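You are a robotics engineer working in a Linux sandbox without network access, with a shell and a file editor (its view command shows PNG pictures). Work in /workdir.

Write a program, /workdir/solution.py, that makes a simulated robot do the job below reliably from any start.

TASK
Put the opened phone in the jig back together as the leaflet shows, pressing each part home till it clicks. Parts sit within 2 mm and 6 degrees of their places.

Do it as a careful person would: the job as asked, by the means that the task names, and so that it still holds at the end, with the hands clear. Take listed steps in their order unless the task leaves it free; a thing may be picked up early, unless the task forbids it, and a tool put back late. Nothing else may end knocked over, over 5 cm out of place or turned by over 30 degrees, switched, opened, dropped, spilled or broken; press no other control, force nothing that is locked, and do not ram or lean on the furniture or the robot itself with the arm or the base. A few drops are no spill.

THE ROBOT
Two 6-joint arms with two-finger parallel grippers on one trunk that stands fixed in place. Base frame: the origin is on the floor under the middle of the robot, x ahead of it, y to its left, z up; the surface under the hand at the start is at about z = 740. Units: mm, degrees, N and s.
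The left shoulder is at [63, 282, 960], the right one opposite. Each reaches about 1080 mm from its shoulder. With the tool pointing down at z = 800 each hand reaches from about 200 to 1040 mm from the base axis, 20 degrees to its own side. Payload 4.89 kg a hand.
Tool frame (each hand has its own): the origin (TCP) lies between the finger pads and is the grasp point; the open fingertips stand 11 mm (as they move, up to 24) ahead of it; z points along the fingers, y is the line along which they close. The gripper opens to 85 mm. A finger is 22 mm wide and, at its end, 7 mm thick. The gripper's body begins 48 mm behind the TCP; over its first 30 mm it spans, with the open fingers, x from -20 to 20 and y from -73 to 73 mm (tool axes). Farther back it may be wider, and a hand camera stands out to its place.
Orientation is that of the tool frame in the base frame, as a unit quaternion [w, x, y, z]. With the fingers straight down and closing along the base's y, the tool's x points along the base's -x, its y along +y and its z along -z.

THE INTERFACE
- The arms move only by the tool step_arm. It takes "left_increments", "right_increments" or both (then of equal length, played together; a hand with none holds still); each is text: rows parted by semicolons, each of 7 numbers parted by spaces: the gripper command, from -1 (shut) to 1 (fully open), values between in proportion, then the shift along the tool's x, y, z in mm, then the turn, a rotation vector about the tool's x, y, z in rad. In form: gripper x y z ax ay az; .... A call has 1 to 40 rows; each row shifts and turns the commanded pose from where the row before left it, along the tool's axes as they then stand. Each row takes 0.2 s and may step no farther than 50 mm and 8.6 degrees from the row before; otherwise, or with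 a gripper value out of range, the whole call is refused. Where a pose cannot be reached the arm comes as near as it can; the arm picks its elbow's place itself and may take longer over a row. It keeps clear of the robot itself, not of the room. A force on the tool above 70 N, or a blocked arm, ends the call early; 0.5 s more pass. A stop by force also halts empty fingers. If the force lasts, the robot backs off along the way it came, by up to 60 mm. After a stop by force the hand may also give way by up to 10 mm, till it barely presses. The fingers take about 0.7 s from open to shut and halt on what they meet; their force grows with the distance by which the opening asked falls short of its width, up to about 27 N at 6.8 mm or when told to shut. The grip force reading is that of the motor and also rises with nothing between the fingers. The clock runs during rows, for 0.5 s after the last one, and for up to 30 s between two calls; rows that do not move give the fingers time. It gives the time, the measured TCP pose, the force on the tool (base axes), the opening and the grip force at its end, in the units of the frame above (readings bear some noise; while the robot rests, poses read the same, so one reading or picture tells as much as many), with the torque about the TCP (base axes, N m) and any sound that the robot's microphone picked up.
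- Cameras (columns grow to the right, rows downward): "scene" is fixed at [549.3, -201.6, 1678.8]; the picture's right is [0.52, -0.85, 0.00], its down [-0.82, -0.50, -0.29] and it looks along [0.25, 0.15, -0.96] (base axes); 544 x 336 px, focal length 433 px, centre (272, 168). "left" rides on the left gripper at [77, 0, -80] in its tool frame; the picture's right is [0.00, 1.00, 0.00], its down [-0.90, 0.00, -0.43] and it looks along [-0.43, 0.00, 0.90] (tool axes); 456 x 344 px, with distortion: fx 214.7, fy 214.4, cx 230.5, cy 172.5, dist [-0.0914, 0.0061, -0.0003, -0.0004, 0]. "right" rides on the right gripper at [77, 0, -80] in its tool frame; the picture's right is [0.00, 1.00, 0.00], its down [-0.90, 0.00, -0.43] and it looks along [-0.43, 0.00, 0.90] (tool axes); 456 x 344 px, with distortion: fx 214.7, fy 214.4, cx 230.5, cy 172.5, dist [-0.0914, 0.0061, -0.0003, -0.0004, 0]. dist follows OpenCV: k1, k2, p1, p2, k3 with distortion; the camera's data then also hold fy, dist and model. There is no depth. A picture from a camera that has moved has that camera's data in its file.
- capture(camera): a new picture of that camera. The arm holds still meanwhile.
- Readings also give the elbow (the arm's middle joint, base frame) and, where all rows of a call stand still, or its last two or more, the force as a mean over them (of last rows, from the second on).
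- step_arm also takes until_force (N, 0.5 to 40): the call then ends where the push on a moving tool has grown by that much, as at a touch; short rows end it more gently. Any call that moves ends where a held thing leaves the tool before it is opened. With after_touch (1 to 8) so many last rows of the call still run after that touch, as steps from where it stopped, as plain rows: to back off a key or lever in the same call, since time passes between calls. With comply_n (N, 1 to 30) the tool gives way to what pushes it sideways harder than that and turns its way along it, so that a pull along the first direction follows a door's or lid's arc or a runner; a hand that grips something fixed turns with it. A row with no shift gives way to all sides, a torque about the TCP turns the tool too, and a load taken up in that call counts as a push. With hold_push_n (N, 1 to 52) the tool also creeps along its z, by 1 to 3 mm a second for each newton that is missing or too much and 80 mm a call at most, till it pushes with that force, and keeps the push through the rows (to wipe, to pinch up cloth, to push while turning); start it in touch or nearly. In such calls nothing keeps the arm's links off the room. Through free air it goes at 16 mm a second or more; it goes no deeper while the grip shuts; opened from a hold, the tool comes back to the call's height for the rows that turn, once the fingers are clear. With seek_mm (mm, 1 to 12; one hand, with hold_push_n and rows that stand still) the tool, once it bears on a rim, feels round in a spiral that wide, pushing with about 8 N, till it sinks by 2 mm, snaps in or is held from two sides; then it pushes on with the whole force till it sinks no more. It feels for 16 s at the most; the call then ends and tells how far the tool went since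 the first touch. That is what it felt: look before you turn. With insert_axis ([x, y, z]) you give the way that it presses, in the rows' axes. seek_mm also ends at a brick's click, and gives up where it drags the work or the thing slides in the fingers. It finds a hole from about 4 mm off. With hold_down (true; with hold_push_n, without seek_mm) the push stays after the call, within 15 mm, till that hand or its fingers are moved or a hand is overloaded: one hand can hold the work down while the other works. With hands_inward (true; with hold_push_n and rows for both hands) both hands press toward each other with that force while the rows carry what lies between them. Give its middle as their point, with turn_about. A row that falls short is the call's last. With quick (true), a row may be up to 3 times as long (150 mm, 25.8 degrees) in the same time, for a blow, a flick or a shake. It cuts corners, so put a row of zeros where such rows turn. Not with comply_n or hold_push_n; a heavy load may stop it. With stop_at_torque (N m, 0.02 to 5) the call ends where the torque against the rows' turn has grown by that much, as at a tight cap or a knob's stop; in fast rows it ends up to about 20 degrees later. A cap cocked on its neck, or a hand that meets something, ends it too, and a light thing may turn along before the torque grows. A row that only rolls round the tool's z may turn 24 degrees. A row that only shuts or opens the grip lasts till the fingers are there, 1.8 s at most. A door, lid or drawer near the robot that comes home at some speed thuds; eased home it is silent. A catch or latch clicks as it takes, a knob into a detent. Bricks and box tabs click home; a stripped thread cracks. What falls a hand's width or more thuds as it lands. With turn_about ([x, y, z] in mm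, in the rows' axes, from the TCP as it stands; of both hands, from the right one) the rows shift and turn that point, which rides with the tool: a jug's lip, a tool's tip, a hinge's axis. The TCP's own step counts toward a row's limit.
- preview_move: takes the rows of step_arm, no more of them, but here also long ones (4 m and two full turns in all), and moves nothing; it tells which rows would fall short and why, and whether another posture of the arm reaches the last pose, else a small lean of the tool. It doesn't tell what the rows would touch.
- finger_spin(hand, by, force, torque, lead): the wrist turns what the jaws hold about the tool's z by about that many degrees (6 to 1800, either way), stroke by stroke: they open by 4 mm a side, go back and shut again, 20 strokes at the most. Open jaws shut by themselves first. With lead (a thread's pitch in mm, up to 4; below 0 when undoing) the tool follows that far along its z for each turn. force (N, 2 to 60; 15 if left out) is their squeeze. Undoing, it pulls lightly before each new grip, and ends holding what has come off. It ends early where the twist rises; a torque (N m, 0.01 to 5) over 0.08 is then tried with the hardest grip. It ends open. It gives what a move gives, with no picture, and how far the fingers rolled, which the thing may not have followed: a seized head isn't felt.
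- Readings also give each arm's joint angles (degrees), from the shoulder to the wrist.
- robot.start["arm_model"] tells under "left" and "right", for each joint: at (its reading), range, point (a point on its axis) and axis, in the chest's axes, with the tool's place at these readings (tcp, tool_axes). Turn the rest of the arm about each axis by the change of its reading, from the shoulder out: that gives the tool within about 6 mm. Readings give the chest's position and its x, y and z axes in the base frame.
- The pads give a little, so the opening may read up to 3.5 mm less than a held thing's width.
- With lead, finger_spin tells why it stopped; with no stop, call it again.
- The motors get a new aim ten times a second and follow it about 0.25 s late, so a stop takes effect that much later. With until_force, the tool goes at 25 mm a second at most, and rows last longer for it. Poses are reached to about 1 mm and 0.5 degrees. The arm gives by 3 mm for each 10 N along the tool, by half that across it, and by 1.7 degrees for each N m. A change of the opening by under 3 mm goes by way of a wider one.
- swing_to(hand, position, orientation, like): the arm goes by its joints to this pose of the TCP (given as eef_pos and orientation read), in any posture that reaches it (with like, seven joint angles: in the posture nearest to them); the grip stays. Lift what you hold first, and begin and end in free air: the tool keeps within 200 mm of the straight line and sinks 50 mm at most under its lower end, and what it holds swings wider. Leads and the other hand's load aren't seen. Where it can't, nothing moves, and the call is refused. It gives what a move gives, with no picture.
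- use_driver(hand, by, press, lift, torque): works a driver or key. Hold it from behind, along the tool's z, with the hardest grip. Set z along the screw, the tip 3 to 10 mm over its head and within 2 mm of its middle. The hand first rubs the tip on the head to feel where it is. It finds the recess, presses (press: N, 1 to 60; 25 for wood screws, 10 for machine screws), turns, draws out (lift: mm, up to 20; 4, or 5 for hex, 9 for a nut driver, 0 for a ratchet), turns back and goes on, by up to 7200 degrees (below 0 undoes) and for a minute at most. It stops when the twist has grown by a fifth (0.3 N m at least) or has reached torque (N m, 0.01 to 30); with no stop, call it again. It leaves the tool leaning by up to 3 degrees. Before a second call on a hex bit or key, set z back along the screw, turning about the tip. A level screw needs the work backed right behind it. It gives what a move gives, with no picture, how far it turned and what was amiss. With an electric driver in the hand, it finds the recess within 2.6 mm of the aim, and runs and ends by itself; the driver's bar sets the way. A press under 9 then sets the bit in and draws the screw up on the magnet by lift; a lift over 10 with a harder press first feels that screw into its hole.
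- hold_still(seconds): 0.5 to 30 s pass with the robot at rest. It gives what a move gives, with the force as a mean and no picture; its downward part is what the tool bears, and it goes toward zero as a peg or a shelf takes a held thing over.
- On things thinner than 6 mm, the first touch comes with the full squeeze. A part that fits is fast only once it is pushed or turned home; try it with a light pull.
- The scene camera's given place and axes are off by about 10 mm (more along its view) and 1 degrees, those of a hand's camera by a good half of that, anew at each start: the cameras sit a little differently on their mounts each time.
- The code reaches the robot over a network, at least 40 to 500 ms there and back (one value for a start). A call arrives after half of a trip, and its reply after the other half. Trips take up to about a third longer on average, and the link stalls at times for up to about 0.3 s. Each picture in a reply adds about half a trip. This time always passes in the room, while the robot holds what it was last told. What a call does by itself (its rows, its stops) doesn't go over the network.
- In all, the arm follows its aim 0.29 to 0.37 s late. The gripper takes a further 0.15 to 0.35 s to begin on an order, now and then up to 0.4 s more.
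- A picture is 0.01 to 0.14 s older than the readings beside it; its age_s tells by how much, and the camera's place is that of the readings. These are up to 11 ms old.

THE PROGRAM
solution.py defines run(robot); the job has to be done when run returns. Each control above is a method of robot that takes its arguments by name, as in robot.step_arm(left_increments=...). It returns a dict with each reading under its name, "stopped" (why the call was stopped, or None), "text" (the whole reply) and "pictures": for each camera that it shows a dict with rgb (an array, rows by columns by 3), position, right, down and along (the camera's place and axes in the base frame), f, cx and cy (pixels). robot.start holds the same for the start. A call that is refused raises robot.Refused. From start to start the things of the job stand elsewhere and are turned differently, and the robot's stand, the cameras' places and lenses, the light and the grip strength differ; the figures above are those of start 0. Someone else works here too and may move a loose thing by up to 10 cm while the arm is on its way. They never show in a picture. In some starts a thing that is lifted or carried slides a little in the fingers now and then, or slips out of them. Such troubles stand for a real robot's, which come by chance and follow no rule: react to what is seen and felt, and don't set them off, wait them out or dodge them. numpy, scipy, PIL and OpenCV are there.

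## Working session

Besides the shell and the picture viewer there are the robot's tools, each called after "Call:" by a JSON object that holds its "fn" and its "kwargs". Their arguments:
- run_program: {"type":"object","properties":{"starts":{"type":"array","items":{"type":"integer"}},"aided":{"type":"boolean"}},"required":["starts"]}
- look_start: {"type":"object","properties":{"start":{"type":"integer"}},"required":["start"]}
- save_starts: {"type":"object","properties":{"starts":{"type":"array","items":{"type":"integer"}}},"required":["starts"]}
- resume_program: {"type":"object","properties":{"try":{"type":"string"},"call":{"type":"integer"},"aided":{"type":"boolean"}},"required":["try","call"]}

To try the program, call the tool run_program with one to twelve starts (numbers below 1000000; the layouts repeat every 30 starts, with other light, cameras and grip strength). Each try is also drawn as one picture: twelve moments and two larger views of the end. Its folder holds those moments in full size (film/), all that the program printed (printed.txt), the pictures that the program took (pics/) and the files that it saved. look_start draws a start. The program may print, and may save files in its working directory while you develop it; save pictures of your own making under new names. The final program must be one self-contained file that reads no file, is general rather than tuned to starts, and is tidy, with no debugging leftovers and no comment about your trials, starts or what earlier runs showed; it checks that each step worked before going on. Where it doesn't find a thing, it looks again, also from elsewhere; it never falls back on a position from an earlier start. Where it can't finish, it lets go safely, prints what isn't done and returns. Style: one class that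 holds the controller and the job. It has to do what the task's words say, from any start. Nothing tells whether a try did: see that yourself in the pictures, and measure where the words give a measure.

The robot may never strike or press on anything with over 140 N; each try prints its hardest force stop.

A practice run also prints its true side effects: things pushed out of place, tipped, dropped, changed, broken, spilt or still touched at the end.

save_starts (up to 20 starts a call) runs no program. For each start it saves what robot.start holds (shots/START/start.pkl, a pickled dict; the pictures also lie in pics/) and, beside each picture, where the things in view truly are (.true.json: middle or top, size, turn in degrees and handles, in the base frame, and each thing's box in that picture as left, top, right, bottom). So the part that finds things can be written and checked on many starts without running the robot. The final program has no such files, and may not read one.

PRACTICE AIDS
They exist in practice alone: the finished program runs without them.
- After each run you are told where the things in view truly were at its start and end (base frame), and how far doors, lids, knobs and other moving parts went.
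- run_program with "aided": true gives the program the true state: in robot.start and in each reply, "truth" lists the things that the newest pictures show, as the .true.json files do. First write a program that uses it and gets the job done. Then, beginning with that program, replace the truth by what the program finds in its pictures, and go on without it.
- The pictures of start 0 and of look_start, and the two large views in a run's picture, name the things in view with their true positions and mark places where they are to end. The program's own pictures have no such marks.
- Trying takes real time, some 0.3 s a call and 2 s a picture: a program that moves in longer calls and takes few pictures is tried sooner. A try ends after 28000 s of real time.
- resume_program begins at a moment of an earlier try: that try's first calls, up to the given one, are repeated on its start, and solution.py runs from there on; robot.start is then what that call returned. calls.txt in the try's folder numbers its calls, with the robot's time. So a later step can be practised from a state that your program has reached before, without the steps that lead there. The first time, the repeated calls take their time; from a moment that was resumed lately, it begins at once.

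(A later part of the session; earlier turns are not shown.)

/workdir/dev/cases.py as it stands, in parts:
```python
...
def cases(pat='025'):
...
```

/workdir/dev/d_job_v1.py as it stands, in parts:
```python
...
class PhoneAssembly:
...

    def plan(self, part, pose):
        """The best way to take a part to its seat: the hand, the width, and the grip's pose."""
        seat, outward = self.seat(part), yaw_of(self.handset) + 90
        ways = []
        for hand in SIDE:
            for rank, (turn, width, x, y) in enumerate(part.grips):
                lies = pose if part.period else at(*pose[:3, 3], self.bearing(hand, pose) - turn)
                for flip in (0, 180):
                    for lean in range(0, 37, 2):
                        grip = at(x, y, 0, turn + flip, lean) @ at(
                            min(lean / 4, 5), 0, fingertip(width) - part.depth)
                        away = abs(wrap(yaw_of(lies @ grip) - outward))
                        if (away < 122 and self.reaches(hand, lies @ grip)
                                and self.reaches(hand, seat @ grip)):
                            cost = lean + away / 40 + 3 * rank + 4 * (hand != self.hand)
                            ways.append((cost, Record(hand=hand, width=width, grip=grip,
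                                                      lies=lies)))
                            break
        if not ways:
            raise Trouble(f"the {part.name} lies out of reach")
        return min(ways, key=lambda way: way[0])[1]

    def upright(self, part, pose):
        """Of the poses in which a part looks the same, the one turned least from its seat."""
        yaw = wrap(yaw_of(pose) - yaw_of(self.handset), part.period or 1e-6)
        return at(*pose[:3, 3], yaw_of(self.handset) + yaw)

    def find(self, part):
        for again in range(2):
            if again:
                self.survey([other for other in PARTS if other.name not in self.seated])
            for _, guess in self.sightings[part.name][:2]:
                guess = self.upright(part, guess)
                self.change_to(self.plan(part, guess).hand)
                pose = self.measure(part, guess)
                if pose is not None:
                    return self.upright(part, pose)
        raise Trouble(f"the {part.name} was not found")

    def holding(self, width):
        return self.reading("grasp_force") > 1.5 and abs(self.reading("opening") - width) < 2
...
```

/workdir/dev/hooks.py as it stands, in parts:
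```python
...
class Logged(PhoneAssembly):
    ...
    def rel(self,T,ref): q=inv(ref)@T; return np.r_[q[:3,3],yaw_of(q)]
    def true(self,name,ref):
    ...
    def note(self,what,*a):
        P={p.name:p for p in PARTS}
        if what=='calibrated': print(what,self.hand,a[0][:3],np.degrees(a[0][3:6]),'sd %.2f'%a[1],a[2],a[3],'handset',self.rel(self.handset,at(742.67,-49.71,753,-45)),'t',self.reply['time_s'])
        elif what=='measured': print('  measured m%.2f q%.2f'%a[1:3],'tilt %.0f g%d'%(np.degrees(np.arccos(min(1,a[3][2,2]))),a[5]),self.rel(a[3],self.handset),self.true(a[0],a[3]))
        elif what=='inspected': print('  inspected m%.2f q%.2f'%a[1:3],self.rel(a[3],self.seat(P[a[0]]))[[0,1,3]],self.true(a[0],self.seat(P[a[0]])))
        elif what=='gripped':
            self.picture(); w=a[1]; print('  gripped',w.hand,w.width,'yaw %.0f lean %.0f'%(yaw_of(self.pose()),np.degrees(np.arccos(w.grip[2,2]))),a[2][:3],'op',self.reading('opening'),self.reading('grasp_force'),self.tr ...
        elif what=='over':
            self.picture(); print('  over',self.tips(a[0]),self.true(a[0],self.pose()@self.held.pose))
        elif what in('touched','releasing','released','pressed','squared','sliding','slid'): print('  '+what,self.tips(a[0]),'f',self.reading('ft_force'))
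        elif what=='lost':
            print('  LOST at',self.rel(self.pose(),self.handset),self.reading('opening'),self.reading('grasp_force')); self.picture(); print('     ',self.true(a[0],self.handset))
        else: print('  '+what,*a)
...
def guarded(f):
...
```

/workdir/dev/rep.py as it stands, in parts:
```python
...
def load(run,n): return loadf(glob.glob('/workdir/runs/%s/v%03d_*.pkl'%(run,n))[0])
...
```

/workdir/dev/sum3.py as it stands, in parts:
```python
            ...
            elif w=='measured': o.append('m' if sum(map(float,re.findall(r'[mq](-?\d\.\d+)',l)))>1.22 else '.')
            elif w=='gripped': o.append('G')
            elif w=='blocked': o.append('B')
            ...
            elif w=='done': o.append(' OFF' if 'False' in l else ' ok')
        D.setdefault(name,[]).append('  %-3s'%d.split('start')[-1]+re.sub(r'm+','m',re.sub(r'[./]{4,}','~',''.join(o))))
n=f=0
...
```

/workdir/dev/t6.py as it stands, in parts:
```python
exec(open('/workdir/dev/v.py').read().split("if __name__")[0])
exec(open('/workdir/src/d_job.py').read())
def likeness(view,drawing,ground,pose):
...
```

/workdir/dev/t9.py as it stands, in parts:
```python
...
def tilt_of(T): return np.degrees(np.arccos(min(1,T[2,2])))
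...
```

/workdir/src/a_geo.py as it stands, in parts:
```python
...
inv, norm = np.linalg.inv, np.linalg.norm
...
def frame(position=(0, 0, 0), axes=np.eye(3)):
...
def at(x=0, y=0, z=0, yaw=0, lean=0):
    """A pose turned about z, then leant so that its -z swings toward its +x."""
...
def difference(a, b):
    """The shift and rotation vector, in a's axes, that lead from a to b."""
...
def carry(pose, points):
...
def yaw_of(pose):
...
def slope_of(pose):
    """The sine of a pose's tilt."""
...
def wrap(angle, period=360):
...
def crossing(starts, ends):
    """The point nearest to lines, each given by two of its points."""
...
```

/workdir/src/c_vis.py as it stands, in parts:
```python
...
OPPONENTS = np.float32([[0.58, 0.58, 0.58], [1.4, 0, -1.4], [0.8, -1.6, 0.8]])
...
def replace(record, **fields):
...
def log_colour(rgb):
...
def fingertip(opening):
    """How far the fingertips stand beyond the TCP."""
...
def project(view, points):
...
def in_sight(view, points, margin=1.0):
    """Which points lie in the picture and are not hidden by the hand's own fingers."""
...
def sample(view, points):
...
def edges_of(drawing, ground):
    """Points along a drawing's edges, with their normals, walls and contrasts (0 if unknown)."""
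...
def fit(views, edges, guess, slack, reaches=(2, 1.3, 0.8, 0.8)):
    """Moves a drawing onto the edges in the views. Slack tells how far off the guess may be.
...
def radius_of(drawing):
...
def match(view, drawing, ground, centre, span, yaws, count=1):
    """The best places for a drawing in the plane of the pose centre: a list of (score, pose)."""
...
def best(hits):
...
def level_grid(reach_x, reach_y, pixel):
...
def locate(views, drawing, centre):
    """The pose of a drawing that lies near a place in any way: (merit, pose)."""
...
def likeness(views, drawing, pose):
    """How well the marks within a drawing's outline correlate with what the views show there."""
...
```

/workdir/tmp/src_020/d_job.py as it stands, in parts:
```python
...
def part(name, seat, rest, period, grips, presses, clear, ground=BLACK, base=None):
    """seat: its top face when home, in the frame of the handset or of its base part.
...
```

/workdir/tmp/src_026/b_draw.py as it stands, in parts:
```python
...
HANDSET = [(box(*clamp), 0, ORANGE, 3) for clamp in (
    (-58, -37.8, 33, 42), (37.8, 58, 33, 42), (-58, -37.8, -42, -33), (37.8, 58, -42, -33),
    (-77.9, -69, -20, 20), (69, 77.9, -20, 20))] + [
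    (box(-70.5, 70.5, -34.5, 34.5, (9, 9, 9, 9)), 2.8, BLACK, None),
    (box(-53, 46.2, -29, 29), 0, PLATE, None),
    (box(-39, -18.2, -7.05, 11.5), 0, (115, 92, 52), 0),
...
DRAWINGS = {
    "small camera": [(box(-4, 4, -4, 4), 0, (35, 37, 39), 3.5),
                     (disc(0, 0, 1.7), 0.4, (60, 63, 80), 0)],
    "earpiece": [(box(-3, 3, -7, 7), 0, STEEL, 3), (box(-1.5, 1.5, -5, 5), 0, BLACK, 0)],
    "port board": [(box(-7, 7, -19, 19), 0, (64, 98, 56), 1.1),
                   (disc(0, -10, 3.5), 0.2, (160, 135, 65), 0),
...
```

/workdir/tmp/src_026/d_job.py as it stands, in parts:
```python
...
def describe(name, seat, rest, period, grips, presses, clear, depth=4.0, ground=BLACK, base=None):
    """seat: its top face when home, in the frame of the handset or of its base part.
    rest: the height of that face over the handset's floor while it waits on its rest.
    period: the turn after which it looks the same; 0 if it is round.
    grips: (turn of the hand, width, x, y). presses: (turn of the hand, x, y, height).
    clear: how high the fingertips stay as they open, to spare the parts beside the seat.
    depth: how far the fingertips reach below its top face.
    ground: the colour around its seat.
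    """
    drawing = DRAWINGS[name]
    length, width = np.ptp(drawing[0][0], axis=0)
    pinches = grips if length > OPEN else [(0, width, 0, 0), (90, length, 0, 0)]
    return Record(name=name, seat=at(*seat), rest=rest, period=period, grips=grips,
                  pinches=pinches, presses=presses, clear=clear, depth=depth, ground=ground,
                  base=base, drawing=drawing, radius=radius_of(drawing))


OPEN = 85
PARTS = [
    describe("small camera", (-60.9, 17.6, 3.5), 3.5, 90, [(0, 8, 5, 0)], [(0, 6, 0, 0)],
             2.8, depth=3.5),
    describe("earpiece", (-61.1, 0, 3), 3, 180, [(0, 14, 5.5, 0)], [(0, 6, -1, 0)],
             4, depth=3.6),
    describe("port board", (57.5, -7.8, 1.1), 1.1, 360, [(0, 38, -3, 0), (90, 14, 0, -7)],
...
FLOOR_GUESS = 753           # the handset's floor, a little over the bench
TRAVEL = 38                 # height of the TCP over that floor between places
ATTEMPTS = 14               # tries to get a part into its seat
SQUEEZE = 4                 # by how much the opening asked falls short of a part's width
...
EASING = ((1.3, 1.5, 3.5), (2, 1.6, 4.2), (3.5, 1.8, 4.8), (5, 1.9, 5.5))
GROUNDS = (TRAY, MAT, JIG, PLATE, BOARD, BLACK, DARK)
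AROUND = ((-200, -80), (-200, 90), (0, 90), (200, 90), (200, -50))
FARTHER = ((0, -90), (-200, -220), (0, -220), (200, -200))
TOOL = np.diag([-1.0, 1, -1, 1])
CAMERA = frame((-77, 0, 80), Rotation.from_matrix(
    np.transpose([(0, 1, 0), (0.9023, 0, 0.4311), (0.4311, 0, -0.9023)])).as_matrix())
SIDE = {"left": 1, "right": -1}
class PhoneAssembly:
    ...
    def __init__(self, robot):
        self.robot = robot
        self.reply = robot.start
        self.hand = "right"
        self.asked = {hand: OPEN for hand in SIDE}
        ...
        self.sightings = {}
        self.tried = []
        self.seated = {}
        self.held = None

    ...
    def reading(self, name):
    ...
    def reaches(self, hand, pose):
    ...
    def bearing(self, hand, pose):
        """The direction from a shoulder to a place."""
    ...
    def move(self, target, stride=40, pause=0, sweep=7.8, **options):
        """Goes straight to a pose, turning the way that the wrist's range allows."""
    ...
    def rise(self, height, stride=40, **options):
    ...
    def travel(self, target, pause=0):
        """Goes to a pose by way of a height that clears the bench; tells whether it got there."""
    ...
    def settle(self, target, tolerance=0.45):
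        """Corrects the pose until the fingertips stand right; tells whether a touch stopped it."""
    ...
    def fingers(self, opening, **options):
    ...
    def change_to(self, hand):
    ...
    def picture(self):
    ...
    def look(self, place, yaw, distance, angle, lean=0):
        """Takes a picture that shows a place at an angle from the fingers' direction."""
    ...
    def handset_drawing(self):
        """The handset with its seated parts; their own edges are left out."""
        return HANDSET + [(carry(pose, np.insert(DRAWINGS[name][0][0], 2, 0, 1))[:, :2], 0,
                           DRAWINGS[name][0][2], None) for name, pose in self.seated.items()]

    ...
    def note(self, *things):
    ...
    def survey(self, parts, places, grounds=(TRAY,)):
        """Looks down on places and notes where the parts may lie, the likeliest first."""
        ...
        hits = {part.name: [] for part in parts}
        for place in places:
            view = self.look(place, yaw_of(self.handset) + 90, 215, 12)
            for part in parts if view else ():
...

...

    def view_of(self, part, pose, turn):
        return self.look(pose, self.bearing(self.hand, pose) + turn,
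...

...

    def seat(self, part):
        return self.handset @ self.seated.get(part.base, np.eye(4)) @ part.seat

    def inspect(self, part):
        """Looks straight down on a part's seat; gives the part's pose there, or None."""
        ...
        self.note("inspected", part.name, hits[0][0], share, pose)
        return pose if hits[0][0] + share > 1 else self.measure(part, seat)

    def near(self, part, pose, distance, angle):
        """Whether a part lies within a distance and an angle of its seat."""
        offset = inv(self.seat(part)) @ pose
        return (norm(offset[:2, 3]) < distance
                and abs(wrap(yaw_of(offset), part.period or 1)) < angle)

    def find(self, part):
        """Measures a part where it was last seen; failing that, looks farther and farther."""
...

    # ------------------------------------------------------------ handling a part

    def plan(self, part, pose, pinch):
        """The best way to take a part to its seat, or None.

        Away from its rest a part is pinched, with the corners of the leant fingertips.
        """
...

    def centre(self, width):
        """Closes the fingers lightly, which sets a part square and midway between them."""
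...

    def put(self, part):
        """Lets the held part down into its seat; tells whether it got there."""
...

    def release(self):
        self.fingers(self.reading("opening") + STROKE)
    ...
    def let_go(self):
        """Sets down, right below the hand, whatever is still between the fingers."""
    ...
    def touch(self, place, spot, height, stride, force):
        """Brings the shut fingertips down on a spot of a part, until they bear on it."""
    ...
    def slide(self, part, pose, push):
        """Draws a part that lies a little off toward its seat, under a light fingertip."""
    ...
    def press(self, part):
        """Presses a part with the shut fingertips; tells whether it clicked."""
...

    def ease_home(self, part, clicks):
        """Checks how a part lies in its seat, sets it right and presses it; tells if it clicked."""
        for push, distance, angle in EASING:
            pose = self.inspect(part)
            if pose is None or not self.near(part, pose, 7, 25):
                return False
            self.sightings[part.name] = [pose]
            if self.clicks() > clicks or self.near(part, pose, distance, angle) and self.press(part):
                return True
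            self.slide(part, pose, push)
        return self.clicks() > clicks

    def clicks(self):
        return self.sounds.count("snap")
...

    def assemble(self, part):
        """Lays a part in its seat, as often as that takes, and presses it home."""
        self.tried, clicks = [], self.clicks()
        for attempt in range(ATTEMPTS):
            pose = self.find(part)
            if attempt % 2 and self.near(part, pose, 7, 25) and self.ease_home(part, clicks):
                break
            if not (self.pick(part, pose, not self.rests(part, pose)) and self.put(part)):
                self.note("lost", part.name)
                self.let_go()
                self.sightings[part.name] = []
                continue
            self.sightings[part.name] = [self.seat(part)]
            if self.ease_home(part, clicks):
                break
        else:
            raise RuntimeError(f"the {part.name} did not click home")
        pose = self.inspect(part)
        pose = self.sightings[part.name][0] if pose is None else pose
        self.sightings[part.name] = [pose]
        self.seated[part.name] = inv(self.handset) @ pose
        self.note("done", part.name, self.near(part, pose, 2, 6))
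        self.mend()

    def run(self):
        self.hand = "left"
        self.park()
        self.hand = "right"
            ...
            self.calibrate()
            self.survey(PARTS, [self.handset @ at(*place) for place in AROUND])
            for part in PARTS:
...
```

```bash
cd /workdir && sleep 200; cat /tmp/bash_jobs.1000/ebdc0eacf631/stdout; ls -la tmp/loc*; cat > dev/t17.py <<'E'
exec(open('/workdir/dev/t9.py').read().split("def one")[0])
R=pickle.load(open('tmp/loc0.pkl','rb'))
for name in P:
    o=[]
    for c,t,n,H,like,dt in R:
        if n!=name: continue
        T=H[t['tilt']>90][1]; y=wrap(yaw_of(T)-t['yaw'],P[name].period or 1e-6)
        o.append('[t%d/%.0f %.1f/%.1f L%.2f d%.0f%s]'%(t['tilt'],tilt_of(T),H[0][0],H[1][0],like,norm(T[:2,3]-t['centre'][:2]),' y%.0f'%y if abs(y)>5 and t['tilt']<40 else ''))
    print('%-12s'%name,*o)
R=pickle.load(open('tmp/loc1.pkl','rb'))
for name in P:
    print('%-12s'%name,*['[%s%.1f/%.1f L%.1f]'%('' if c.name==n else c.name+' ',H[0][0],H[1][0],like) for c,t,n,H,like,dt in R if n==name])
E
python3 dev/t17.py
```

```text
12.116566299298487 28.67427659034729
12.399083284063076 27.217984676361084
-rw-r--r-- 1 agent agent 172957 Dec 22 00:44 tmp/loc0.pkl
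-rw-r--r-- 1 agent agent 172951 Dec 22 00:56 tmp/loc1.pkl
small camera [t0/9 1.3/1.3 L0.36 d0] [t0/3 1.5/1.7 L0.84 d0] [t0/0 1.6/1.7 L0.61 d0] [t0/3 1.5/1.7 L0.76 d0] [t0/2 1.5/1.7 L0.59 d0] [t0/3 1.5/1.7 L0.80 d1] [t0/2 1.5/1.7 L0.62 d0] [t0/1 1.6/1.7 L0.79 d0] [t0/2 1.6/1.7 L0.68 d0]
earpiece     [t0/2 1.5/1.4 L0.91 d0] [t0/32 1.1/1.1 L0.88 d0] [t0/1 1.6/1.3 L0.97 d0] [t0/4 1.5/1.4 L0.93 d0] [t0/2 1.5/1.1 L0.91 d0] [t90/18 0.6/1.1 L0.41 d3] [t0/3 1.4/1.2 L0.97 d1]
port board   [t0/1 1.7/1.6 L0.76 d1] [t0/2 1.4/1.3 L0.77 d0] [t0/2 1.6/1.6 L0.73 d1] [t0/2 1.5/1.4 L0.79 d0] [t0/1 1.6/1.5 L0.76 d0] [t0/2 1.6/1.6 L0.78 d0] [t0/2 1.6/1.5 L0.79 d0] [t0/0 1.5/1.4 L0.80 d0] [t0/0 1.6/1.6 L0.79 d0]
coin motor   [t0/4 1.8/1.4 L0.96 d0] [t180/4 1.1/1.6 L0.24 d1] [t180/2 1.1/1.6 L0.49 d0] [t0/1 1.8/1.8 L0.97 d0] [t90/11 0.7/1.0 L-0.20 d0] [t180/6 1.1/1.7 L0.26 d0] [t0/6 1.7/1.3 L0.97 d0]
main board   [t16/17 1.2/0.8 L0.90 d0] [t0/0 1.4/0.8 L0.83 d1] [t18/20 1.1/0.9 L0.89 d0] [t13/13 1.3/1.0 L0.91 d1] [t4/4 1.3/0.8 L0.92 d1] [t7/7 1.2/0.8 L0.93 d0] [t3/3 1.4/1.1 L0.92 d0] [t6/6 1.3/0.7 L0.92 d0] [t6/6 1.3/0.5 L0.92 d0]
small can    [t8/9 1.3/1.3 L0.95 d1] [t48/4 0.7/0.9 L0.03 d1] [t0/1 1.1/1.5 L0.83 d1] [t13/11 1.4/1.5 L0.97 d0] [t180/0 0.9/1.2 L-0.23 d1] [t180/5 0.9/1.1 L-0.16 d1] [t0/2 1.5/1.5 L0.94 d0] [t90/21 0.5/0.8 L0.03 d4] [t60/2 0.7/0.9 L0.20 d14]
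large can    [t8/10 1.5/1.6 L0.94 d1] [t14/16 1.2/1.5 L0.71 d1] [t12/12 1.6/1.6 L0.94 d0] [t0/1 1.5/1.5 L0.90 d0] [t40/41 0.8/1.1 L0.59 d1] [t0/1 1.5/1.5 L0.92 d0] [t0/0 1.5/1.5 L0.90 d1]
large camera [t0/1 1.6/1.3 L0.89 d1] [t0/3 1.6/1.3 L0.76 d0] [t0/3 1.6/1.2 L0.82 d1] [t13/13 1.4/1.4 L0.94 d1] [t0/3 1.5/1.2 L0.78 d0] [t0/2 1.6/1.2 L0.89 d0] [t90/6 0.5/0.9 L-0.32 d10] [t180/2 0.9/1.6 L0.45 d1]
sim card     [t0/1 1.8/1.6 L0.98 d0] [t0/0 1.7/1.5 L0.91 d0] [t0/3 1.7/1.4 L0.92 d1] [t22/21 1.7/1.5 L0.98 d0] [t12/10 1.7/1.4 L0.97 d1] [t0/1 1.8/1.5 L0.95 d0] [t0/0 1.8/1.4 L0.97 d0] [t18/17 1.7/1.3 L0.98 d0] [t0/1 1.8/1.4 L0.97 d0]
camera cover [t16/16 1.5/1.5 L0.93 d0] [t24/25 1.3/1.3 L0.81 d1] [t9/9 1.3/1.3 L0.86 d1] [t9/9 1.4/1.3 L0.92 d1] [t0/1 1.4/1.4 L0.86 d0] [t0/1 1.4/1.3 L0.84 d1] [t17/18 1.4/1.3 L0.70 d1] [t12/13 1.4/1.4 L0.90 d0] [t24/24 1.5/1.5 L0.68 d1]
loudspeaker  [t162/19 0.9/1.4 L0.17 d0] [t180/0 1.0/1.5 L0.17 d0] [t0/0 1.6/1.6 L0.98 d1] [t166/10 0.7/1.2 L0.07 d0] [t6/7 1.6/1.5 L0.98 d1] [t0/1 1.6/1.6 L0.99 d1] [t0/2 1.7/1.6 L0.99 d1] [t48/48 1.1/1.1 L0.95 d1] [t22/23 1.6/1.6 L0.99 d1]
battery      [t0/0 1.6/1.6 L0.87 d0] [t7/6 1.7/1.7 L0.89 d0] [t11/11 1.7/1.7 L0.89 d1] [t12/12 1.7/1.6 L0.82 d1] [t14/14 1.7/1.7 L0.88 d1] [t0/1 1.7/1.7 L0.88 d1] [t0/1 1.6/1.6 L0.86 d0] [t0/0 1.6/1.6 L0.85 d1] [t0/0 1.8/1.7 L0.86 d0]
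back cover   [t22/22 1.4/1.1 L0.86 d1] [t10/11 1.3/1.4 L0.75 d1] [t15/15 1.3/1.5 L0.91 d1] [t20/20 1.3/1.2 L0.81 d2] [t21/21 1.3/1.4 L0.88 d1] [t4/4 1.6/1.6 L0.91 d0] [t1/1 1.4/1.4 L0.94 d1] [t18/18 1.4/1.3 L0.86 d1]
small camera [0.8/1.2 L0.4] [large camera 1.2/1.3 L-0.4] [0.3/0.6 L0.7] [0.3/0.5 L0.3] [coin motor 1.2/1.3 L-0.7] [0.6/1.0 L-0.0] [0.7/0.8 L0.3] [large camera 1.0/1.2 L-0.5] [large camera 0.8/1.2 L0.5]
earpiece     [battery 0.7/1.0 L0.3] [large camera 0.6/1.1 L0.3] [0.8/1.1 L0.6] [camera cover 1.0/1.2 L0.3] [port board 0.8/1.3 L-0.1] [0.7/1.2 L-0.3] [main board 0.7/0.9 L0.4] [0.6/1.0 L0.2] [main board 0.7/1.2 L-0.4]
port board   [earpiece 0.7/0.7 L0.1] [large camera 0.6/0.6 L0.1] [camera cover 0.6/0.9 L-0.1] [0.7/0.9 L0.3] [sim card 0.7/0.9 L0.1] [earpiece 0.7/0.8 L-0.0] [small can 0.8/1.0 L0.1] [earpiece 0.7/0.9 L0.0] [0.6/0.8 L0.1] [small camera 0.5/0.7 L-0.2] [large can 0.6/0.8 L0.3]
coin motor   [0.2/0.3 L-0.4] [battery 0.5/0.7 L0.4] [back cover 0.2/0.5 L-0.2] [0.6/0.9 L-0.4] [0.7/0.9 L-0.2] [small camera 1.0/1.2 L-0.4]
main board   [coin motor 0.4/0.8 L0.1] [0.6/1.0 L-0.1] [0.3/0.8 L-0.2] [0.3/0.4 L0.2] [loudspeaker 0.3/0.7 L0.1]
small can    [1.0/1.4 L-0.1] [0.3/0.5 L0.1] [port board 1.0/1.3 L0.0] [0.7/0.9 L-0.1] [sim card 0.8/1.1 L-0.0] [0.6/0.8 L-0.1] [port board 1.0/1.3 L0.1] [0.5/0.7 L0.0] [battery 0.8/1.1 L-0.1] [large can 0.6/0.9 L-0.0] [0.5/0.8 L-0.0] [battery 0.7/0.9 L0.1] [0.8/1.1 L0.1] [coin motor 0.8/1.0 L-0.0]
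large can    [1.2/1.5 L0.0] [small camera 0.6/0.7 L-0.1] [0.9/1.0 L-0.0] [port board 0.9/1.1 L0.1] [loudspeaker 0.9/1.1 L-0.0] [0.5/0.7 L-0.0] [0.3/0.3 L-0.1] [0.6/0.8 L-0.0] [camera cover 0.8/1.0 L-0.1] [battery 0.9/1.1 L-0.0]
large camera [main board 0.8/1.1 L-0.4] [earpiece 0.6/1.0 L-0.3] [0.6/0.8 L0.0] [back cover 0.3/0.5 L0.2] [coin motor 0.6/0.8 L0.2] [0.2/0.4 L0.1] [0.4/0.7 L0.2]
sim card     [0.7/0.9 L0.5] [0.4/0.6 L-0.1] [camera cover 0.6/0.9 L-0.0] [0.7/1.1 L0.5] [loudspeaker 0.9/1.0 L0.4] [0.5/0.7 L0.2] [main board 1.0/1.4 L-0.1] [0.3/0.4 L0.4]
camera cover [0.4/0.5 L0.3] [port board 0.4/0.6 L0.1] [0.2/0.3 L0.1] [0.5/0.8 L0.2] [sim card 0.4/0.6 L-0.1] [0.5/0.6 L-0.0] [small can 0.4/0.6 L0.0] [0.5/0.7 L0.0]
loudspeaker  [main board 0.6/0.8 L0.0] [0.5/0.8 L0.1] [0.5/0.9 L0.0] [battery 0.6/0.7 L0.6] [0.4/0.8 L0.1] [0.5/0.9 L0.4] [port board 1.4/1.5 L0.6] [0.4/0.7 L0.1]
battery      [0.9/0.9 L-0.0] [main board 1.2/1.3 L-0.1] [0.4/0.3 L0.2] [sim card 1.5/1.7 L0.1] [port board 1.4/1.5 L0.1] [0.7/0.7 L0.1]
back cover   [loudspeaker 0.6/0.7 L-0.0] [0.7/1.0 L0.0] [0.3/0.5 L-0.0] [0.5/0.7 L-0.0] [small camera 0.5/0.6 L-0.0] [0.5/0.6 L-0.0] [0.7/0.8 L-0.0] [0.8/1.3 L-0.0]
```

```bash
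cd /workdir && python3 - <<'E'
import pickle
exec(open('/workdir/dev/cases.py').read())
R=pickle.load(open('tmp/peaks.pkl','rb'))
for name in P:
    print('%-12s'%name,' '.join('[%.1f/%.1f d%.0f]'%(o[0][0],o[1][0],norm(o[0][1][:2]-t['centre'][:2])) for r,n,t,o,m in R if n==name))
E
grep -h "measured" runs/023*/printed.txt | grep -o " g[0-9]" | sort | uniq -c
```

```text
small camera [2.4/1.0 d2] [2.9/2.1 d1] [2.3/1.4 d4] [2.0/1.0 d1] [0.9/0.9 d133] [2.9/1.7 d0] [1.9/1.0 d0] [2.9/1.4 d1] [2.9/1.7 d2]
earpiece     [1.5/0.8 d3] [2.7/1.3 d2] [1.4/0.5 d3] [2.5/1.0 d1] [1.4/0.7 d3] [2.6/1.2 d2] [2.1/0.9 d2]
port board   [0.5/0.3 d9] [1.5/0.3 d6] [2.1/0.4 d4] [1.4/0.4 d11] [1.8/0.4 d3] [0.8/0.2 d11] [1.6/0.4 d5] [1.4/0.4 d8] [2.0/0.4 d6]
coin motor   [2.9/2.0 d2] [2.5/1.3 d4] [2.9/1.9 d2] [3.0/2.2 d0] [2.6/1.6 d1] [3.0/1.9 d0] [3.0/1.9 d1]
main board   [1.1/0.2 d15] [1.2/0.2 d114] [1.1/0.3 d17] [1.6/0.7 d26] [1.3/0.3 d19] [0.6/0.1 d3] [1.5/0.2 d16] [0.9/0.2 d17] [1.1/0.1 d15]
small can    [0.8/0.7 d7] [0.7/0.6 d173] [1.0/0.9 d176] [2.4/0.9 d1] [2.0/0.8 d5] [2.3/0.9 d2] [0.9/0.8 d2] [2.7/1.3 d2] [1.2/0.6 d6]
large can    [1.1/0.3 d8] [1.1/0.7 d8] [1.0/0.5 d12] [0.8/0.4 d2] [0.5/0.4 d479] [0.8/0.4 d3] [0.8/0.5 d3]
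large camera [2.9/1.6 d0] [2.4/0.9 d4] [2.9/1.7 d1] [1.2/1.1 d2] [2.8/1.2 d1] [2.8/1.2 d1] [2.5/1.1 d2] [1.6/0.7 d1]
sim card     [2.6/1.3 d4] [2.5/1.0 d1] [2.6/1.2 d2] [2.7/1.0 d1] [2.5/1.4 d0] [2.7/0.8 d2] [2.5/1.3 d2] [2.6/1.2 d1] [2.5/0.9 d1]
camera cover [0.8/0.2 d11] [1.8/0.5 d19] [2.1/0.4 d8] [2.0/0.4 d4] [1.8/0.2 d7] [1.7/0.4 d6] [1.8/0.3 d3] [2.3/0.4 d1] [2.2/0.8 d7]
loudspeaker  [1.4/0.3 d11] [1.4/0.3 d8] [2.0/0.4 d6] [1.8/0.5 d16] [1.9/0.4 d4] [1.7/0.3 d7] [1.8/0.4 d3] [2.0/0.4 d9] [0.8/0.2 d22]
battery      [2.1/0.4 d8] [0.9/0.2 d1] [0.7/0.2 d15] [0.8/0.2 d11] [0.6/0.4 d25] [0.8/0.3 d6] [2.5/0.4 d9] [2.7/0.4 d7] [0.5/0.3 d28]
back cover   [2.0/0.7 d3] [2.1/0.6 d18] [2.1/0.5 d10] [2.1/0.4 d5] [0.9/0.3 d38] [0.8/0.1 d37] [1.8/0.3 d12] [2.2/0.3 d8]
     84  g0
     10  g1
     23  g2
     52  g4
```

```bash
cd /workdir && cat >> src/c_vis.py <<'E'


def changes(before, after, stale, grid):
    """How much two views from one place differ at a grid's points, outside a stale outline."""
    mask = np.zeros(before.image.shape[:2], np.float32)
    cv2.fillPoly(mask, [project(before, stale).astype(np.int32)], 1)
    mask = sample(replace(before, image=cv2.dilate(mask, None, iterations=5)), grid)
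    valid = in_sight(before, grid, 6) & (mask < 0.5)
    old, new = (cv2.GaussianBlur(log_colour(sample(view, grid).clip(0)) @ OPPONENTS.T, (0, 0), 0.7)
                for view in (before, after))
    new -= np.median((new - old)[valid], 0)
    beyond = np.maximum(new - cv2.dilate(old, None), cv2.erode(old, None) - new).max(-1)
    return np.clip(beyond / 0.1 - 0.4, 0, 1) * valid


E
python3 - <<'E'
s=open('/workdir/src/d_job.py').read()
def sub(a,b,n=1):
    global s
    assert s.count(a)>=1,a
    s=s.replace(a,b,n)
def between(a,b,new):
    global s
    i=s.index(a); j=s.index(b,i); s=s[:i]+new+s[j:]
sub('''    return Record(name=name, seat=at(*seat), rest=rest, period=period, grips=grips,
                  pinches=pinches, presses=presses, clear=clear, depth=depth, ground=ground,
                  base=base, drawing=drawing, radius=radius_of(drawing))''',
'''    back = [(outline[::-1] * (1, -1), height, colour, wall)
            for outline, height, colour, wall in drawing[:1] + [p for p in drawing if not p[2]]]
    return Record(name=name, seat=at(*seat), rest=rest, period=period, grips=grips,
                  pinches=pinches, presses=presses, clear=clear, depth=depth, ground=ground,
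                  base=base, drawing=drawing, back=back, radius=radius_of(drawing),
                  outline=np.insert(drawing[0][0], 2, 0, 1))''')
sub('''TRAVEL = 38                 # height of the TCP over that floor between places
''','''BENCH = -13                 # height of the bench over that floor
TRAVEL = 38                 # height of the TCP over that floor between places
FREE = (0, -100)            # the free bench before the jig
''')
sub('''TOOL = np.diag([-1.0, 1, -1, 1])
''','''TOOL, FLIP = np.diag([-1.0, 1, -1, 1]), np.diag([1.0, -1, -1, 1])
''')
sub('''        self.tried = []
        self.seated''','''        self.before = None
        self.tried = []
        self.seated''')
sub('''        return HANDSET + [(carry(pose, np.insert(DRAWINGS[name][0][0], 2, 0, 1))[:, :2], 0,
                           DRAWINGS[name][0][2], None) for name, pose in self.seated.items()]''',
'''        return HANDSET + [(carry(self.seated[part.name], part.outline)[:, :2], 0,
                           part.drawing[0][2], None) for part in PARTS if part.name in self.seated]''')
sub('''        for place in places:
            view = self.look(place, yaw_of(self.handset) + 90, 215, 12)''','''        for place in (self.handset @ at(*place) for place in places):
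            view = self.look(place, yaw_of(self.handset) + 90, 215, 12)''')
between('    def view_of(','    def seat(','''    def remember(self, part, rest):
        """Pictures the bench along a part's way, so that it can be found should it fall."""
        self.asked[self.hand] = OPEN
        places = (self.handset @ at(*FREE), self.handset, (self.handset + rest) / 2, rest)
        views = [self.look(place, yaw_of(self.handset) + 90, 215, 20) for place in places]
        self.before = Record(views=list(filter(None, views)), rest=carry(rest, part.outline))

    def changed_places(self, part):
        """The three places where the bench has changed most since the part left its rest."""
        self.asked[self.hand] = OPEN
        grids = np.array([carry(self.handset @ at(z=z), level_grid(360, 240, 1.5))
                          for z in (-10, -3, 4)])
        scores = np.zeros(grids.shape[:3])
        for view in self.before.views:
            self.travel(view.hand, pause=2)
            now = self.picture()
            scores += [cv2.GaussianBlur(changes(view, now, self.before.rest, grid), (0, 0),
                                        part.radius / 3) for grid in grids]
        places = []
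        for _ in range(3):
            spot = np.unravel_index(scores.argmax(), scores.shape)
            places.append(at(*grids[spot]))
            self.note("changed", part.name, scores[spot], places[-1])
            scores[norm(grids - grids[spot], axis=-1) < 1.5 * part.radius + 8] = 0
        return places

    def view_of(self, part, pose, turn):
        self.asked[self.hand] = OPEN
        return self.look(pose, self.bearing(self.hand, pose) + turn,
                         max(135, 2.4 * part.radius), 24)

    def rests(self, part, pose):
        """Whether a part lies face up, level and as high as on its rest."""
        return (abs(self.handset[2, 3] + part.rest - pose[2, 3]) < 2
                and part.radius * slope_of(pose) < 2.5 and pose[2, 2] > 0)

    def measure(self, part, guess):
        """Measures a part on its rest, from two sides; None if it does not lie so."""
        views, spots = [], []
        for turn in (30, -30):
            view = self.view_of(part, guess, turn)
            yaws = range(-12, 13, 3) if part.period else [0]
            hits = [(*hit, ground) for ground in GROUNDS if view
                    for hit in match(view, part.drawing, ground, guess, 14, yaws)]
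            if not hits:
                return None
            score, guess, ground = best(hits)
            views.append(view)
            spots.append(guess[:3, 3])
        guess = at(*crossing([view.camera[:3, 3] for view in views], spots), yaw_of(guess))
        edges, spin = edges_of(part.drawing, ground), 6 if part.period else 0.01
        pose, share = fit(views, edges, guess, (3, 3, 4, 12, 12, spin), (3, 2, 1.3, 0.8, 0.8))
        self.note("measured", part.name, score, share, pose, 0, GROUNDS.index(ground))
        if score + share < 1.22 or not self.rests(part, pose):
            return None
        guess = at(*pose[:2, 3], self.handset[2, 3] + part.rest, yaw_of(pose))
        return fit(views, edges, guess, (3, 3, 0.1, 0.01, 0.01, spin))[0]

    def examine(self, part, guess, either_face=False):
        """Measures a part that may lie in any way, from four sides; None if it is not there."""
        views = list(filter(None, (self.view_of(part, guess, turn) for turn in (80, 30, -30, -80))))
        if len(views) < 2:
            return None
        centre = at(*guess[:2, 3], self.handset[2, 3])
        merit, pose = locate(views, part.drawing, centre)
        alike = likeness(views, part.drawing, pose)
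        self.note("examined", part.name, merit, alike, pose)
        if alike > 0.3 and merit + 0.6 * alike > 1.45:
            return pose
        if either_face:
            merit, pose = locate(views, part.back, centre)
            self.note("examined", part.name, merit, -1, pose)
            if merit > 1.05:
                return pose @ FLIP
        return None

''')
between('''        return pose if hits[0][0] + share > 1 else''','    def near(','''        if hits[0][0] + share < 1:
            pose = self.examine(part, seat)
        return None if pose is None else at(*pose[:2, 3], seat[2, 3], yaw_of(pose))

''')
sub('''        return (norm(offset[:2, 3]) < distance
''','''        return (norm(offset[:2, 3]) < distance and offset[2, 2] > 0
''')
between('    def find(','    # ------------------------------------------------------------ handling','''    def recognise(self, part):
        """Measures a part at the places noted for it; None if it is at none of them."""
        for guess in self.sightings[part.name][:3]:
            if not self.tried:
                self.remember(part, guess)
            pose = None if self.tried else self.measure(part, guess)
            pose = self.examine(part, guess) if pose is None else pose
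            if pose is not None:
                return pose
        return None

    def find(self, part):
        """Seeks a part where last seen, where the bench has changed, then farther and farther.

        Gives its pose, or else None and the place where it most likely lies.
        """
        self.change_to("right")
        pose = self.recognise(part)
        places = self.changed_places(part) if pose is None and self.tried else []
        for place in places:
            if pose is None:
                pose = self.examine(part, place, either_face=place is places[0])
        waiting = [other for other in PARTS if other.name not in self.seated]
        for search in ((waiting, AROUND), ([part], AROUND + FARTHER, GROUNDS)):
            if pose is None:
                self.survey(*search)
                pose = self.recognise(part)
        if pose is None and not places:
            raise RuntimeError(f"the {part.name} was not found")
        self.sightings[part.name] = [places[0] if pose is None else pose]
        return pose

''')
between('    def plan(','    def centre(','''    def plan(self, part, pose):
        """The best way to take a part, or None.

        Away from its rest a part is pinched, with the corners of the leant fingertips.
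        """
        pinch = bool(self.tried) or not self.rests(part, pose)
        hands, least = SIDE, 20 * pinch
        if pose[2, 2] < 0:
            hands, least, pose = ["right"], 32, pose @ FLIP
        seat, outward = self.seat(part), yaw_of(self.handset) + 90
        grips, spins = part.pinches if pinch else part.grips, range(0, 360, part.period or 30)
        ways = []
        for hand, rank, spin, flip in product(hands, range(len(grips)), spins, (0, 180)):
            turn, width, x, y = grips[rank]
            lies = pose @ at(yaw=spin)
            for lean in range(least, 41, 2):
                grip = at(x, y, 0, turn + flip, lean) @ at(
                    min(lean / 4, 5), 0, fingertip(width) - part.depth)
                if pinch:
                    grip = (at(x, y, -part.depth, turn + flip) @ at(-1, lean=lean)
                            @ at(11, 0, fingertip(width)))
                target = lies @ grip
                away = abs(wrap(yaw_of(target) - outward))
                if (away < 125 and target[2, 0] > 0.26 * pinch - 0.01 and target[2, 2] > 0.72
                        and self.reaches(hand, target) and self.reaches(hand, seat @ grip)):
                    repeats = sum((abs(target[:3, 1] @ old[:3, 1]) > 0.9)
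                                  + 0.5 * (target[:3, 0] @ old[:3, 0] > 0.9)
                                  for old in self.tried[1:])
                    cost = (lean + away / 40 + 3 * rank + 4 * (hand != self.hand)
                            + abs(wrap(yaw_of(lies) - yaw_of(seat))) / 60
                            + 80 * abs(target[2, 1]) + 15 * repeats)
                    ways.append(Record(cost=cost, hand=hand, width=width, grip=grip, lies=lies,
                                       pinch=pinch))
                    break
        return min(ways, key=lambda way: way.cost, default=None)

    def holding(self):
        return -2 < self.reading("opening") - self.held.width < 2

    def pick(self, part, pose):
        """Takes a part and lifts it a little; tells whether it is in the fingers."""
        way = self.plan(part, pose)
        if way is None:
            return False
        self.change_to(way.hand)
        target, pinch = way.lies @ way.grip, way.pinch
        self.asked[self.hand] = way.width + (6 if pinch else 7)
        self.tried.append(target)
        touched = (not self.travel(way.lies @ at(z=9) @ way.grip)
                   or self.settle(way.lies @ at(z=7) @ way.grip, 0.6 if pinch else 1)
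                   or self.move(target, 0.5 if pinch else 1.5, until_force=2.5)
                   or self.settle(target))
        if touched and (not pinch or difference(target, self.pose())[2] > part.depth + 1):
            self.note("blocked", part.name, difference(target, self.pose())[:3])
            self.rise(8, 4)
            return False
        if not pinch:
            self.centre(way.width)
            self.fingers(way.width + 6)
            self.settle(target, 0.6)
        push = {"hold_push_n": 4} if touched else {}
        self.fingers(way.width + 1.3, **push)
        self.fingers(way.width - SQUEEZE, **push)
        x, _, z = difference(target, self.pose())[:3]
        self.held = Record(width=way.width, pose=inv(way.grip @ at(x, 0, z)))
        self.note("gripped", part.name, way, np.array([x, _, z]))
        return not self.rise(8, 3) and self.holding()

''')
sub('''    def release(self):''','''    def turn_over(self, part):
        """Stands the held part on the free bench, past upright, so that it falls face up."""
        free, height = self.handset @ at(*FREE, BENCH), 60 + 1.3 * part.radius
        above = at(*free[:2, 3], free[2, 3] + height, self.bearing(self.hand, free) - 110)
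        if not (self.rise(above[2, 3] - self.pose()[2, 3], 10) or self.move(above)
                or self.move(above @ at(lean=-72))):
            self.rise(22 - height, 1, until_force=2)
            self.note("turned", part.name)
            self.fingers(self.held.width + 12)
            self.move(self.pose() @ at(z=part.radius), 5)
        self.held = None
        self.rise(60, 10)
        self.move(above)

    def stir(self, place, heading):
        """Drags the shut fingertips over a part that lies too awkwardly to be taken."""
        bench = at(*place[:2, 3], self.handset[2, 3] + BENCH, self.bearing(self.hand, place))
        self.touch(bench, (0, 0, 0, 2.5), 40, 0.6, 2)
        self.note("stirring", heading)
        self.move(frame(carry(at(yaw=heading), (14, 0, 0))) @ self.pose(), 1, until_force=5)
        self.note("stirred", heading)
        self.rise(8, 4)

    def release(self):''')
between('    def ease_home(','    def clicks(','''    def ease_home(self, part, clicks):
        """Checks how a part lies in its seat, sets it right and presses it; tells if it clicked."""
        for push, distance, angle in EASING:
            pose = self.inspect(part) if self.clicks() == clicks else None
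            if pose is None or not self.near(part, pose, 7, 25):
                break
            self.sightings[part.name] = [pose]
            if not (self.near(part, pose, distance, angle) and self.press(part)):
                self.slide(part, pose, push)
        return self.clicks() > clicks

''')
between('    def assemble(','        pose = self.inspect(part)\n        pose = self.sight','''    def assemble(self, part):
        """Lays a part in its seat, as often as that takes, and presses it home."""
        self.tried, clicks, misses = [], self.clicks(), 0
        for attempt in range(ATTEMPTS):
            pose = self.find(part)
            if pose is None or misses == 2:
                self.stir(self.sightings[part.name][0], 137 * attempt)
                misses = 0
            elif attempt % 2 and self.near(part, pose, 7, 25) and self.ease_home(part, clicks):
                break
            elif not self.pick(part, pose):
                self.note("missed", part.name)
                misses += 1
            elif pose[2, 2] < 0:
                self.turn_over(part)
                self.sightings[part.name], misses = [], 0
            elif self.put(part):
                self.sightings[part.name], misses = [self.seat(part)], 0
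                if self.ease_home(part, clicks):
                    break
            else:
                self.note("lost", part.name)
                self.sightings[part.name], misses = [], 0
            self.let_go()
        else:
            raise RuntimeError(f"the {part.name} did not click home")
''')
sub('''            self.survey(PARTS, [self.handset @ at(*place) for place in AROUND])''','''            self.survey(PARTS, AROUND)''')
open('/workdir/src/d_job.py','w').write(s)
h=open('/workdir/dev/hooks.py').read()
h=h.replace('''        elif what=='inspected':''','''        elif what=='examined': print('  examined m%.2f L%.2f'%a[1:3],'tilt %.0f'%np.degrees(np.arccos(min(1,a[3][2,2]))),self.rel(a[3],self.handset),self.true(a[0],a[3]))
        elif what=='changed': print('  changed %.2f'%a[1],self.rel(a[2],self.handset)[:3])
        elif what in('stirring','stirred','turned'): print('  '+what,a[0],self.rel(self.pose(),self.handset),'f',self.reading('ft_force'),self.reading('joint angles') if what=='turned' else '')
        elif what=='inspected':''').replace("elif what=='lost':\n            print('  LOST at',","elif what in('lost','missed'):\n            print('  '+what.upper()+' at',")
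open('/workdir/dev/hooks.py','w').write(h)
E
sed -n '/def assemble/,$p' src/d_job.py
```

```text
    def assemble(self, part):
        """Lays a part in its seat, as often as that takes, and presses it home."""
        self.tried, clicks, misses = [], self.clicks(), 0
        for attempt in range(ATTEMPTS):
            pose = self.find(part)
            if pose is None or misses == 2:
                self.stir(self.sightings[part.name][0], 137 * attempt)
                misses = 0
            elif attempt % 2 and self.near(part, pose, 7, 25) and self.ease_home(part, clicks):
                break
            elif not self.pick(part, pose):
                self.note("missed", part.name)
                misses += 1
            elif pose[2, 2] < 0:
                self.turn_over(part)
                self.sightings[part.name], misses = [], 0
            elif self.put(part):
                self.sightings[part.name], misses = [self.seat(part)], 0
                if self.ease_home(part, clicks):
                    break
            else:
                self.note("lost", part.name)
                self.sightings[part.name], misses = [], 0
            self.let_go()
        else:
            raise RuntimeError(f"the {part.name} did not click home")
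        pose = self.inspect(part)
        pose = self.sightings[part.name][0] if pose is None else pose
        self.sightings[part.name] = [pose]
        self.seated[part.name] = inv(self.handset) @ pose
        self.note("done", part.name, self.near(part, pose, 2, 6))
        self.mend()

    def run(self):
        self.hand = "left"
        self.park()
        self.hand = "right"
        try:
            self.find_handset()
            self.calibrate()
            self.survey(PARTS, AROUND)
            for part in PARTS:
                self.assemble(part)
        except RuntimeError as trouble:
            print("Not done:", trouble)
            self.let_go()
        self.park()


def run(robot):
    PhoneAssembly(robot).run()
```

```bash
cd /workdir && python3 - <<'E'
s=open('/workdir/src/d_job.py').read()
def sub(a,b,n=1):
    global s
    assert s.count(a)>=1,a
    s=s.replace(a,b,n)
def between(a,b,new):
    global s
    i=s.index(a); j=s.index(b,i); s=s[:i]+new+s[j:]
sub('''    def plan(self, part, pose):
        """The best way to take a part, or None.

        Away from its rest a part is pinched, with the corners of the leant fingertips.
        """
        pinch = bool(self.tried) or not self.rests(part, pose)
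''','''    def plan(self, part, pose, pinch):
        """The best way to grip a part, or to pinch it with the leant fingertips' corners."""
''')
sub('''        way = self.plan(part, pose)
''','''        way = (not self.tried and self.rests(part, pose) and self.plan(part, pose, False)
               or self.plan(part, pose, True))
''')
between('    def turn_over(','    def stir(','''    def turn_over(self, part):
        """Stands the held part on the free bench, past upright, so that it falls face up."""
        free, height = self.handset @ at(*FREE, BENCH), 60 + 1.3 * part.radius
        above = at(*free[:2, 3], free[2, 3] + height, self.bearing(self.hand, free) - 110)
        if not (self.rise(above[2, 3] - self.pose()[2, 3], 10) or self.move(above)
                or self.move(above @ at(lean=-72))):
            self.rise(22 - height, 1, until_force=2)
            self.note("turned", part.name)
            self.fingers(self.held.width + 12)
            self.held = None
            self.move(self.pose() @ at(z=part.radius), 5)
            self.rise(60, 10)
        self.move(above)

''')
between('    def ease_home(','    def clicks(','''    def ease_home(self, part, clicks):
        """Checks how a part lies in its seat, sets it right and presses it until it clicks."""
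        for push, distance, angle in EASING:
            pose = self.inspect(part) if self.clicks() == clicks else None
            if pose is None or not self.near(part, pose, 7, 25):
                return
            self.sightings[part.name] = [pose]
            if not (self.near(part, pose, distance, angle) and self.press(part)):
                self.slide(part, pose, push)

''')
between('    def assemble(','        pose = self.inspect(part)\n        pose = self.sight','''    def assemble(self, part):
        """Lays a part in its seat, as often as that takes, and presses it home."""
        self.tried, clicks, misses = [], self.clicks(), 0
        for attempt in range(ATTEMPTS):
            pose = self.find(part)
            if pose is None or misses == 2:
                self.stir(self.sightings[part.name][0], 137 * attempt)
                misses = 0
            elif attempt % 2 and self.near(part, pose, 7, 25):
                self.ease_home(part, clicks)
            elif self.pick(part, pose):
                self.sightings[part.name], clicks, misses = [], self.clicks(), 0
                if pose[2, 2] < 0:
                    self.turn_over(part)
                elif self.put(part):
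                    self.sightings[part.name] = [self.seat(part)]
                    self.ease_home(part, clicks)
                else:
                    self.note("lost", part.name)
            else:
                self.note("missed", part.name)
                misses += 1
            self.let_go()
            if self.clicks() > clicks:
                break
        else:
            raise RuntimeError(f"the {part.name} did not click home")
''')
sub('''        pose = self.sightings[part.name][0] if pose is None else pose
''','''        pose = self.seat(part) if pose is None else pose
''')
sub('''            self.sightings[part.name] = [pose]
            if not (self.near''','''            if not (self.near''')
sub('ATTEMPTS = 14 ','ATTEMPTS = 18 ')
open('/workdir/src/d_job.py','w').write(s)
E
cat > dev/x10.py <<'E'
class Y(Logged):
    """flip every part once (FLIPS), or drop it once on its way"""
    rng=None; dropping=False; done=(); skip=(); flips=False
    def send(self,steps,openings=None,**k):
        if self.dropping and len(steps)>=3 and norm(steps[0][:2])>8:
            self.dropping=False; i=int(self.rng.integers(0,len(steps))); a=self.asked[self.hand]
            steps=(list(steps)+[np.zeros(6)]*3)[:i+3]; print('  DROP %d'%i)
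            super().send(steps,[a]*i+[a+10]*3); self.fingers(a); return True
        return super().send(steps,openings,**k)
    def put(self,part):
        if part.name not in self.done: self.done+=(part.name,); self.dropping=True
        try: return super().put(part)
        finally: self.dropping=False
    def assemble(self,part):
        if part.name in self.skip: return
        try: super().assemble(part)
        except RuntimeError as e:
            print('  GAVE UP',e); self.let_go()
            self.seated[part.name]=inv(self.handset)@self.seat(part)
            while self.clicks()-self.sounds.count('pop')<len(self.seated): self.sounds.append('snap'); self.nsound+=1
            if part.name=='main board': self.skip+=tuple(p.name for p in PARTS if p.base)
    def find(self,part):
        pose=super().find(part)
        if self.flips and part.name not in self.done and pose is not None:
            self.done+=(part.name,); print('  DROP flip'); return pose@FLIP
        return pose
def run(robot):
    j=Y(robot); j.rng=np.random.default_rng(int(abs(robot.start['left_eef_pos'][0])*10)+SEED); j.flips=FLIPS; j.skip=SKIP; j.run()
run=guarded(run)
ATTEMPTS=10
E
python3 - <<'E'
s=open('/workdir/dev/sum3.py').read()
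s=s.replace("            elif w=='gripped'","""            elif w=='examined':
                m,L=[float(x) for x in re.findall(r'[mL](-?\\d\\.\\d+)',l)]
                if t[1:] and ('t%s '%t[1]) not in (first or ''): first='(t%s z%.0f)'%(t[1],N[2][0]); o.append(first)
                o.append(('D' if m>1.05 else 'd') if L==-1 else 'E' if L>0.3 and m+0.6*L>1.45 else 'e')
            elif w=='changed': o.append('c')
            elif w=='stirred': o.append('STIR')
            elif w=='MISSED': o.append('x')
            elif w=='gripped'""").replace("re.sub(r'm+','m',re.sub(r'[./]{4,}','~',''.join(o)))","''.join(o).replace('ccc','c')")
open('/workdir/dev/sum3.py','w').write(s)
E
echo "SEED=0; FLIPS=True; SKIP=('earpiece','port board','large can','large camera','sim card','camera cover','battery','back cover')" > dev/cfg.py; sh dev/build.sh dev/hooks.py dev/x10.py dev/cfg.py; python3 -c "import solution"
```

```text
(no output)
```

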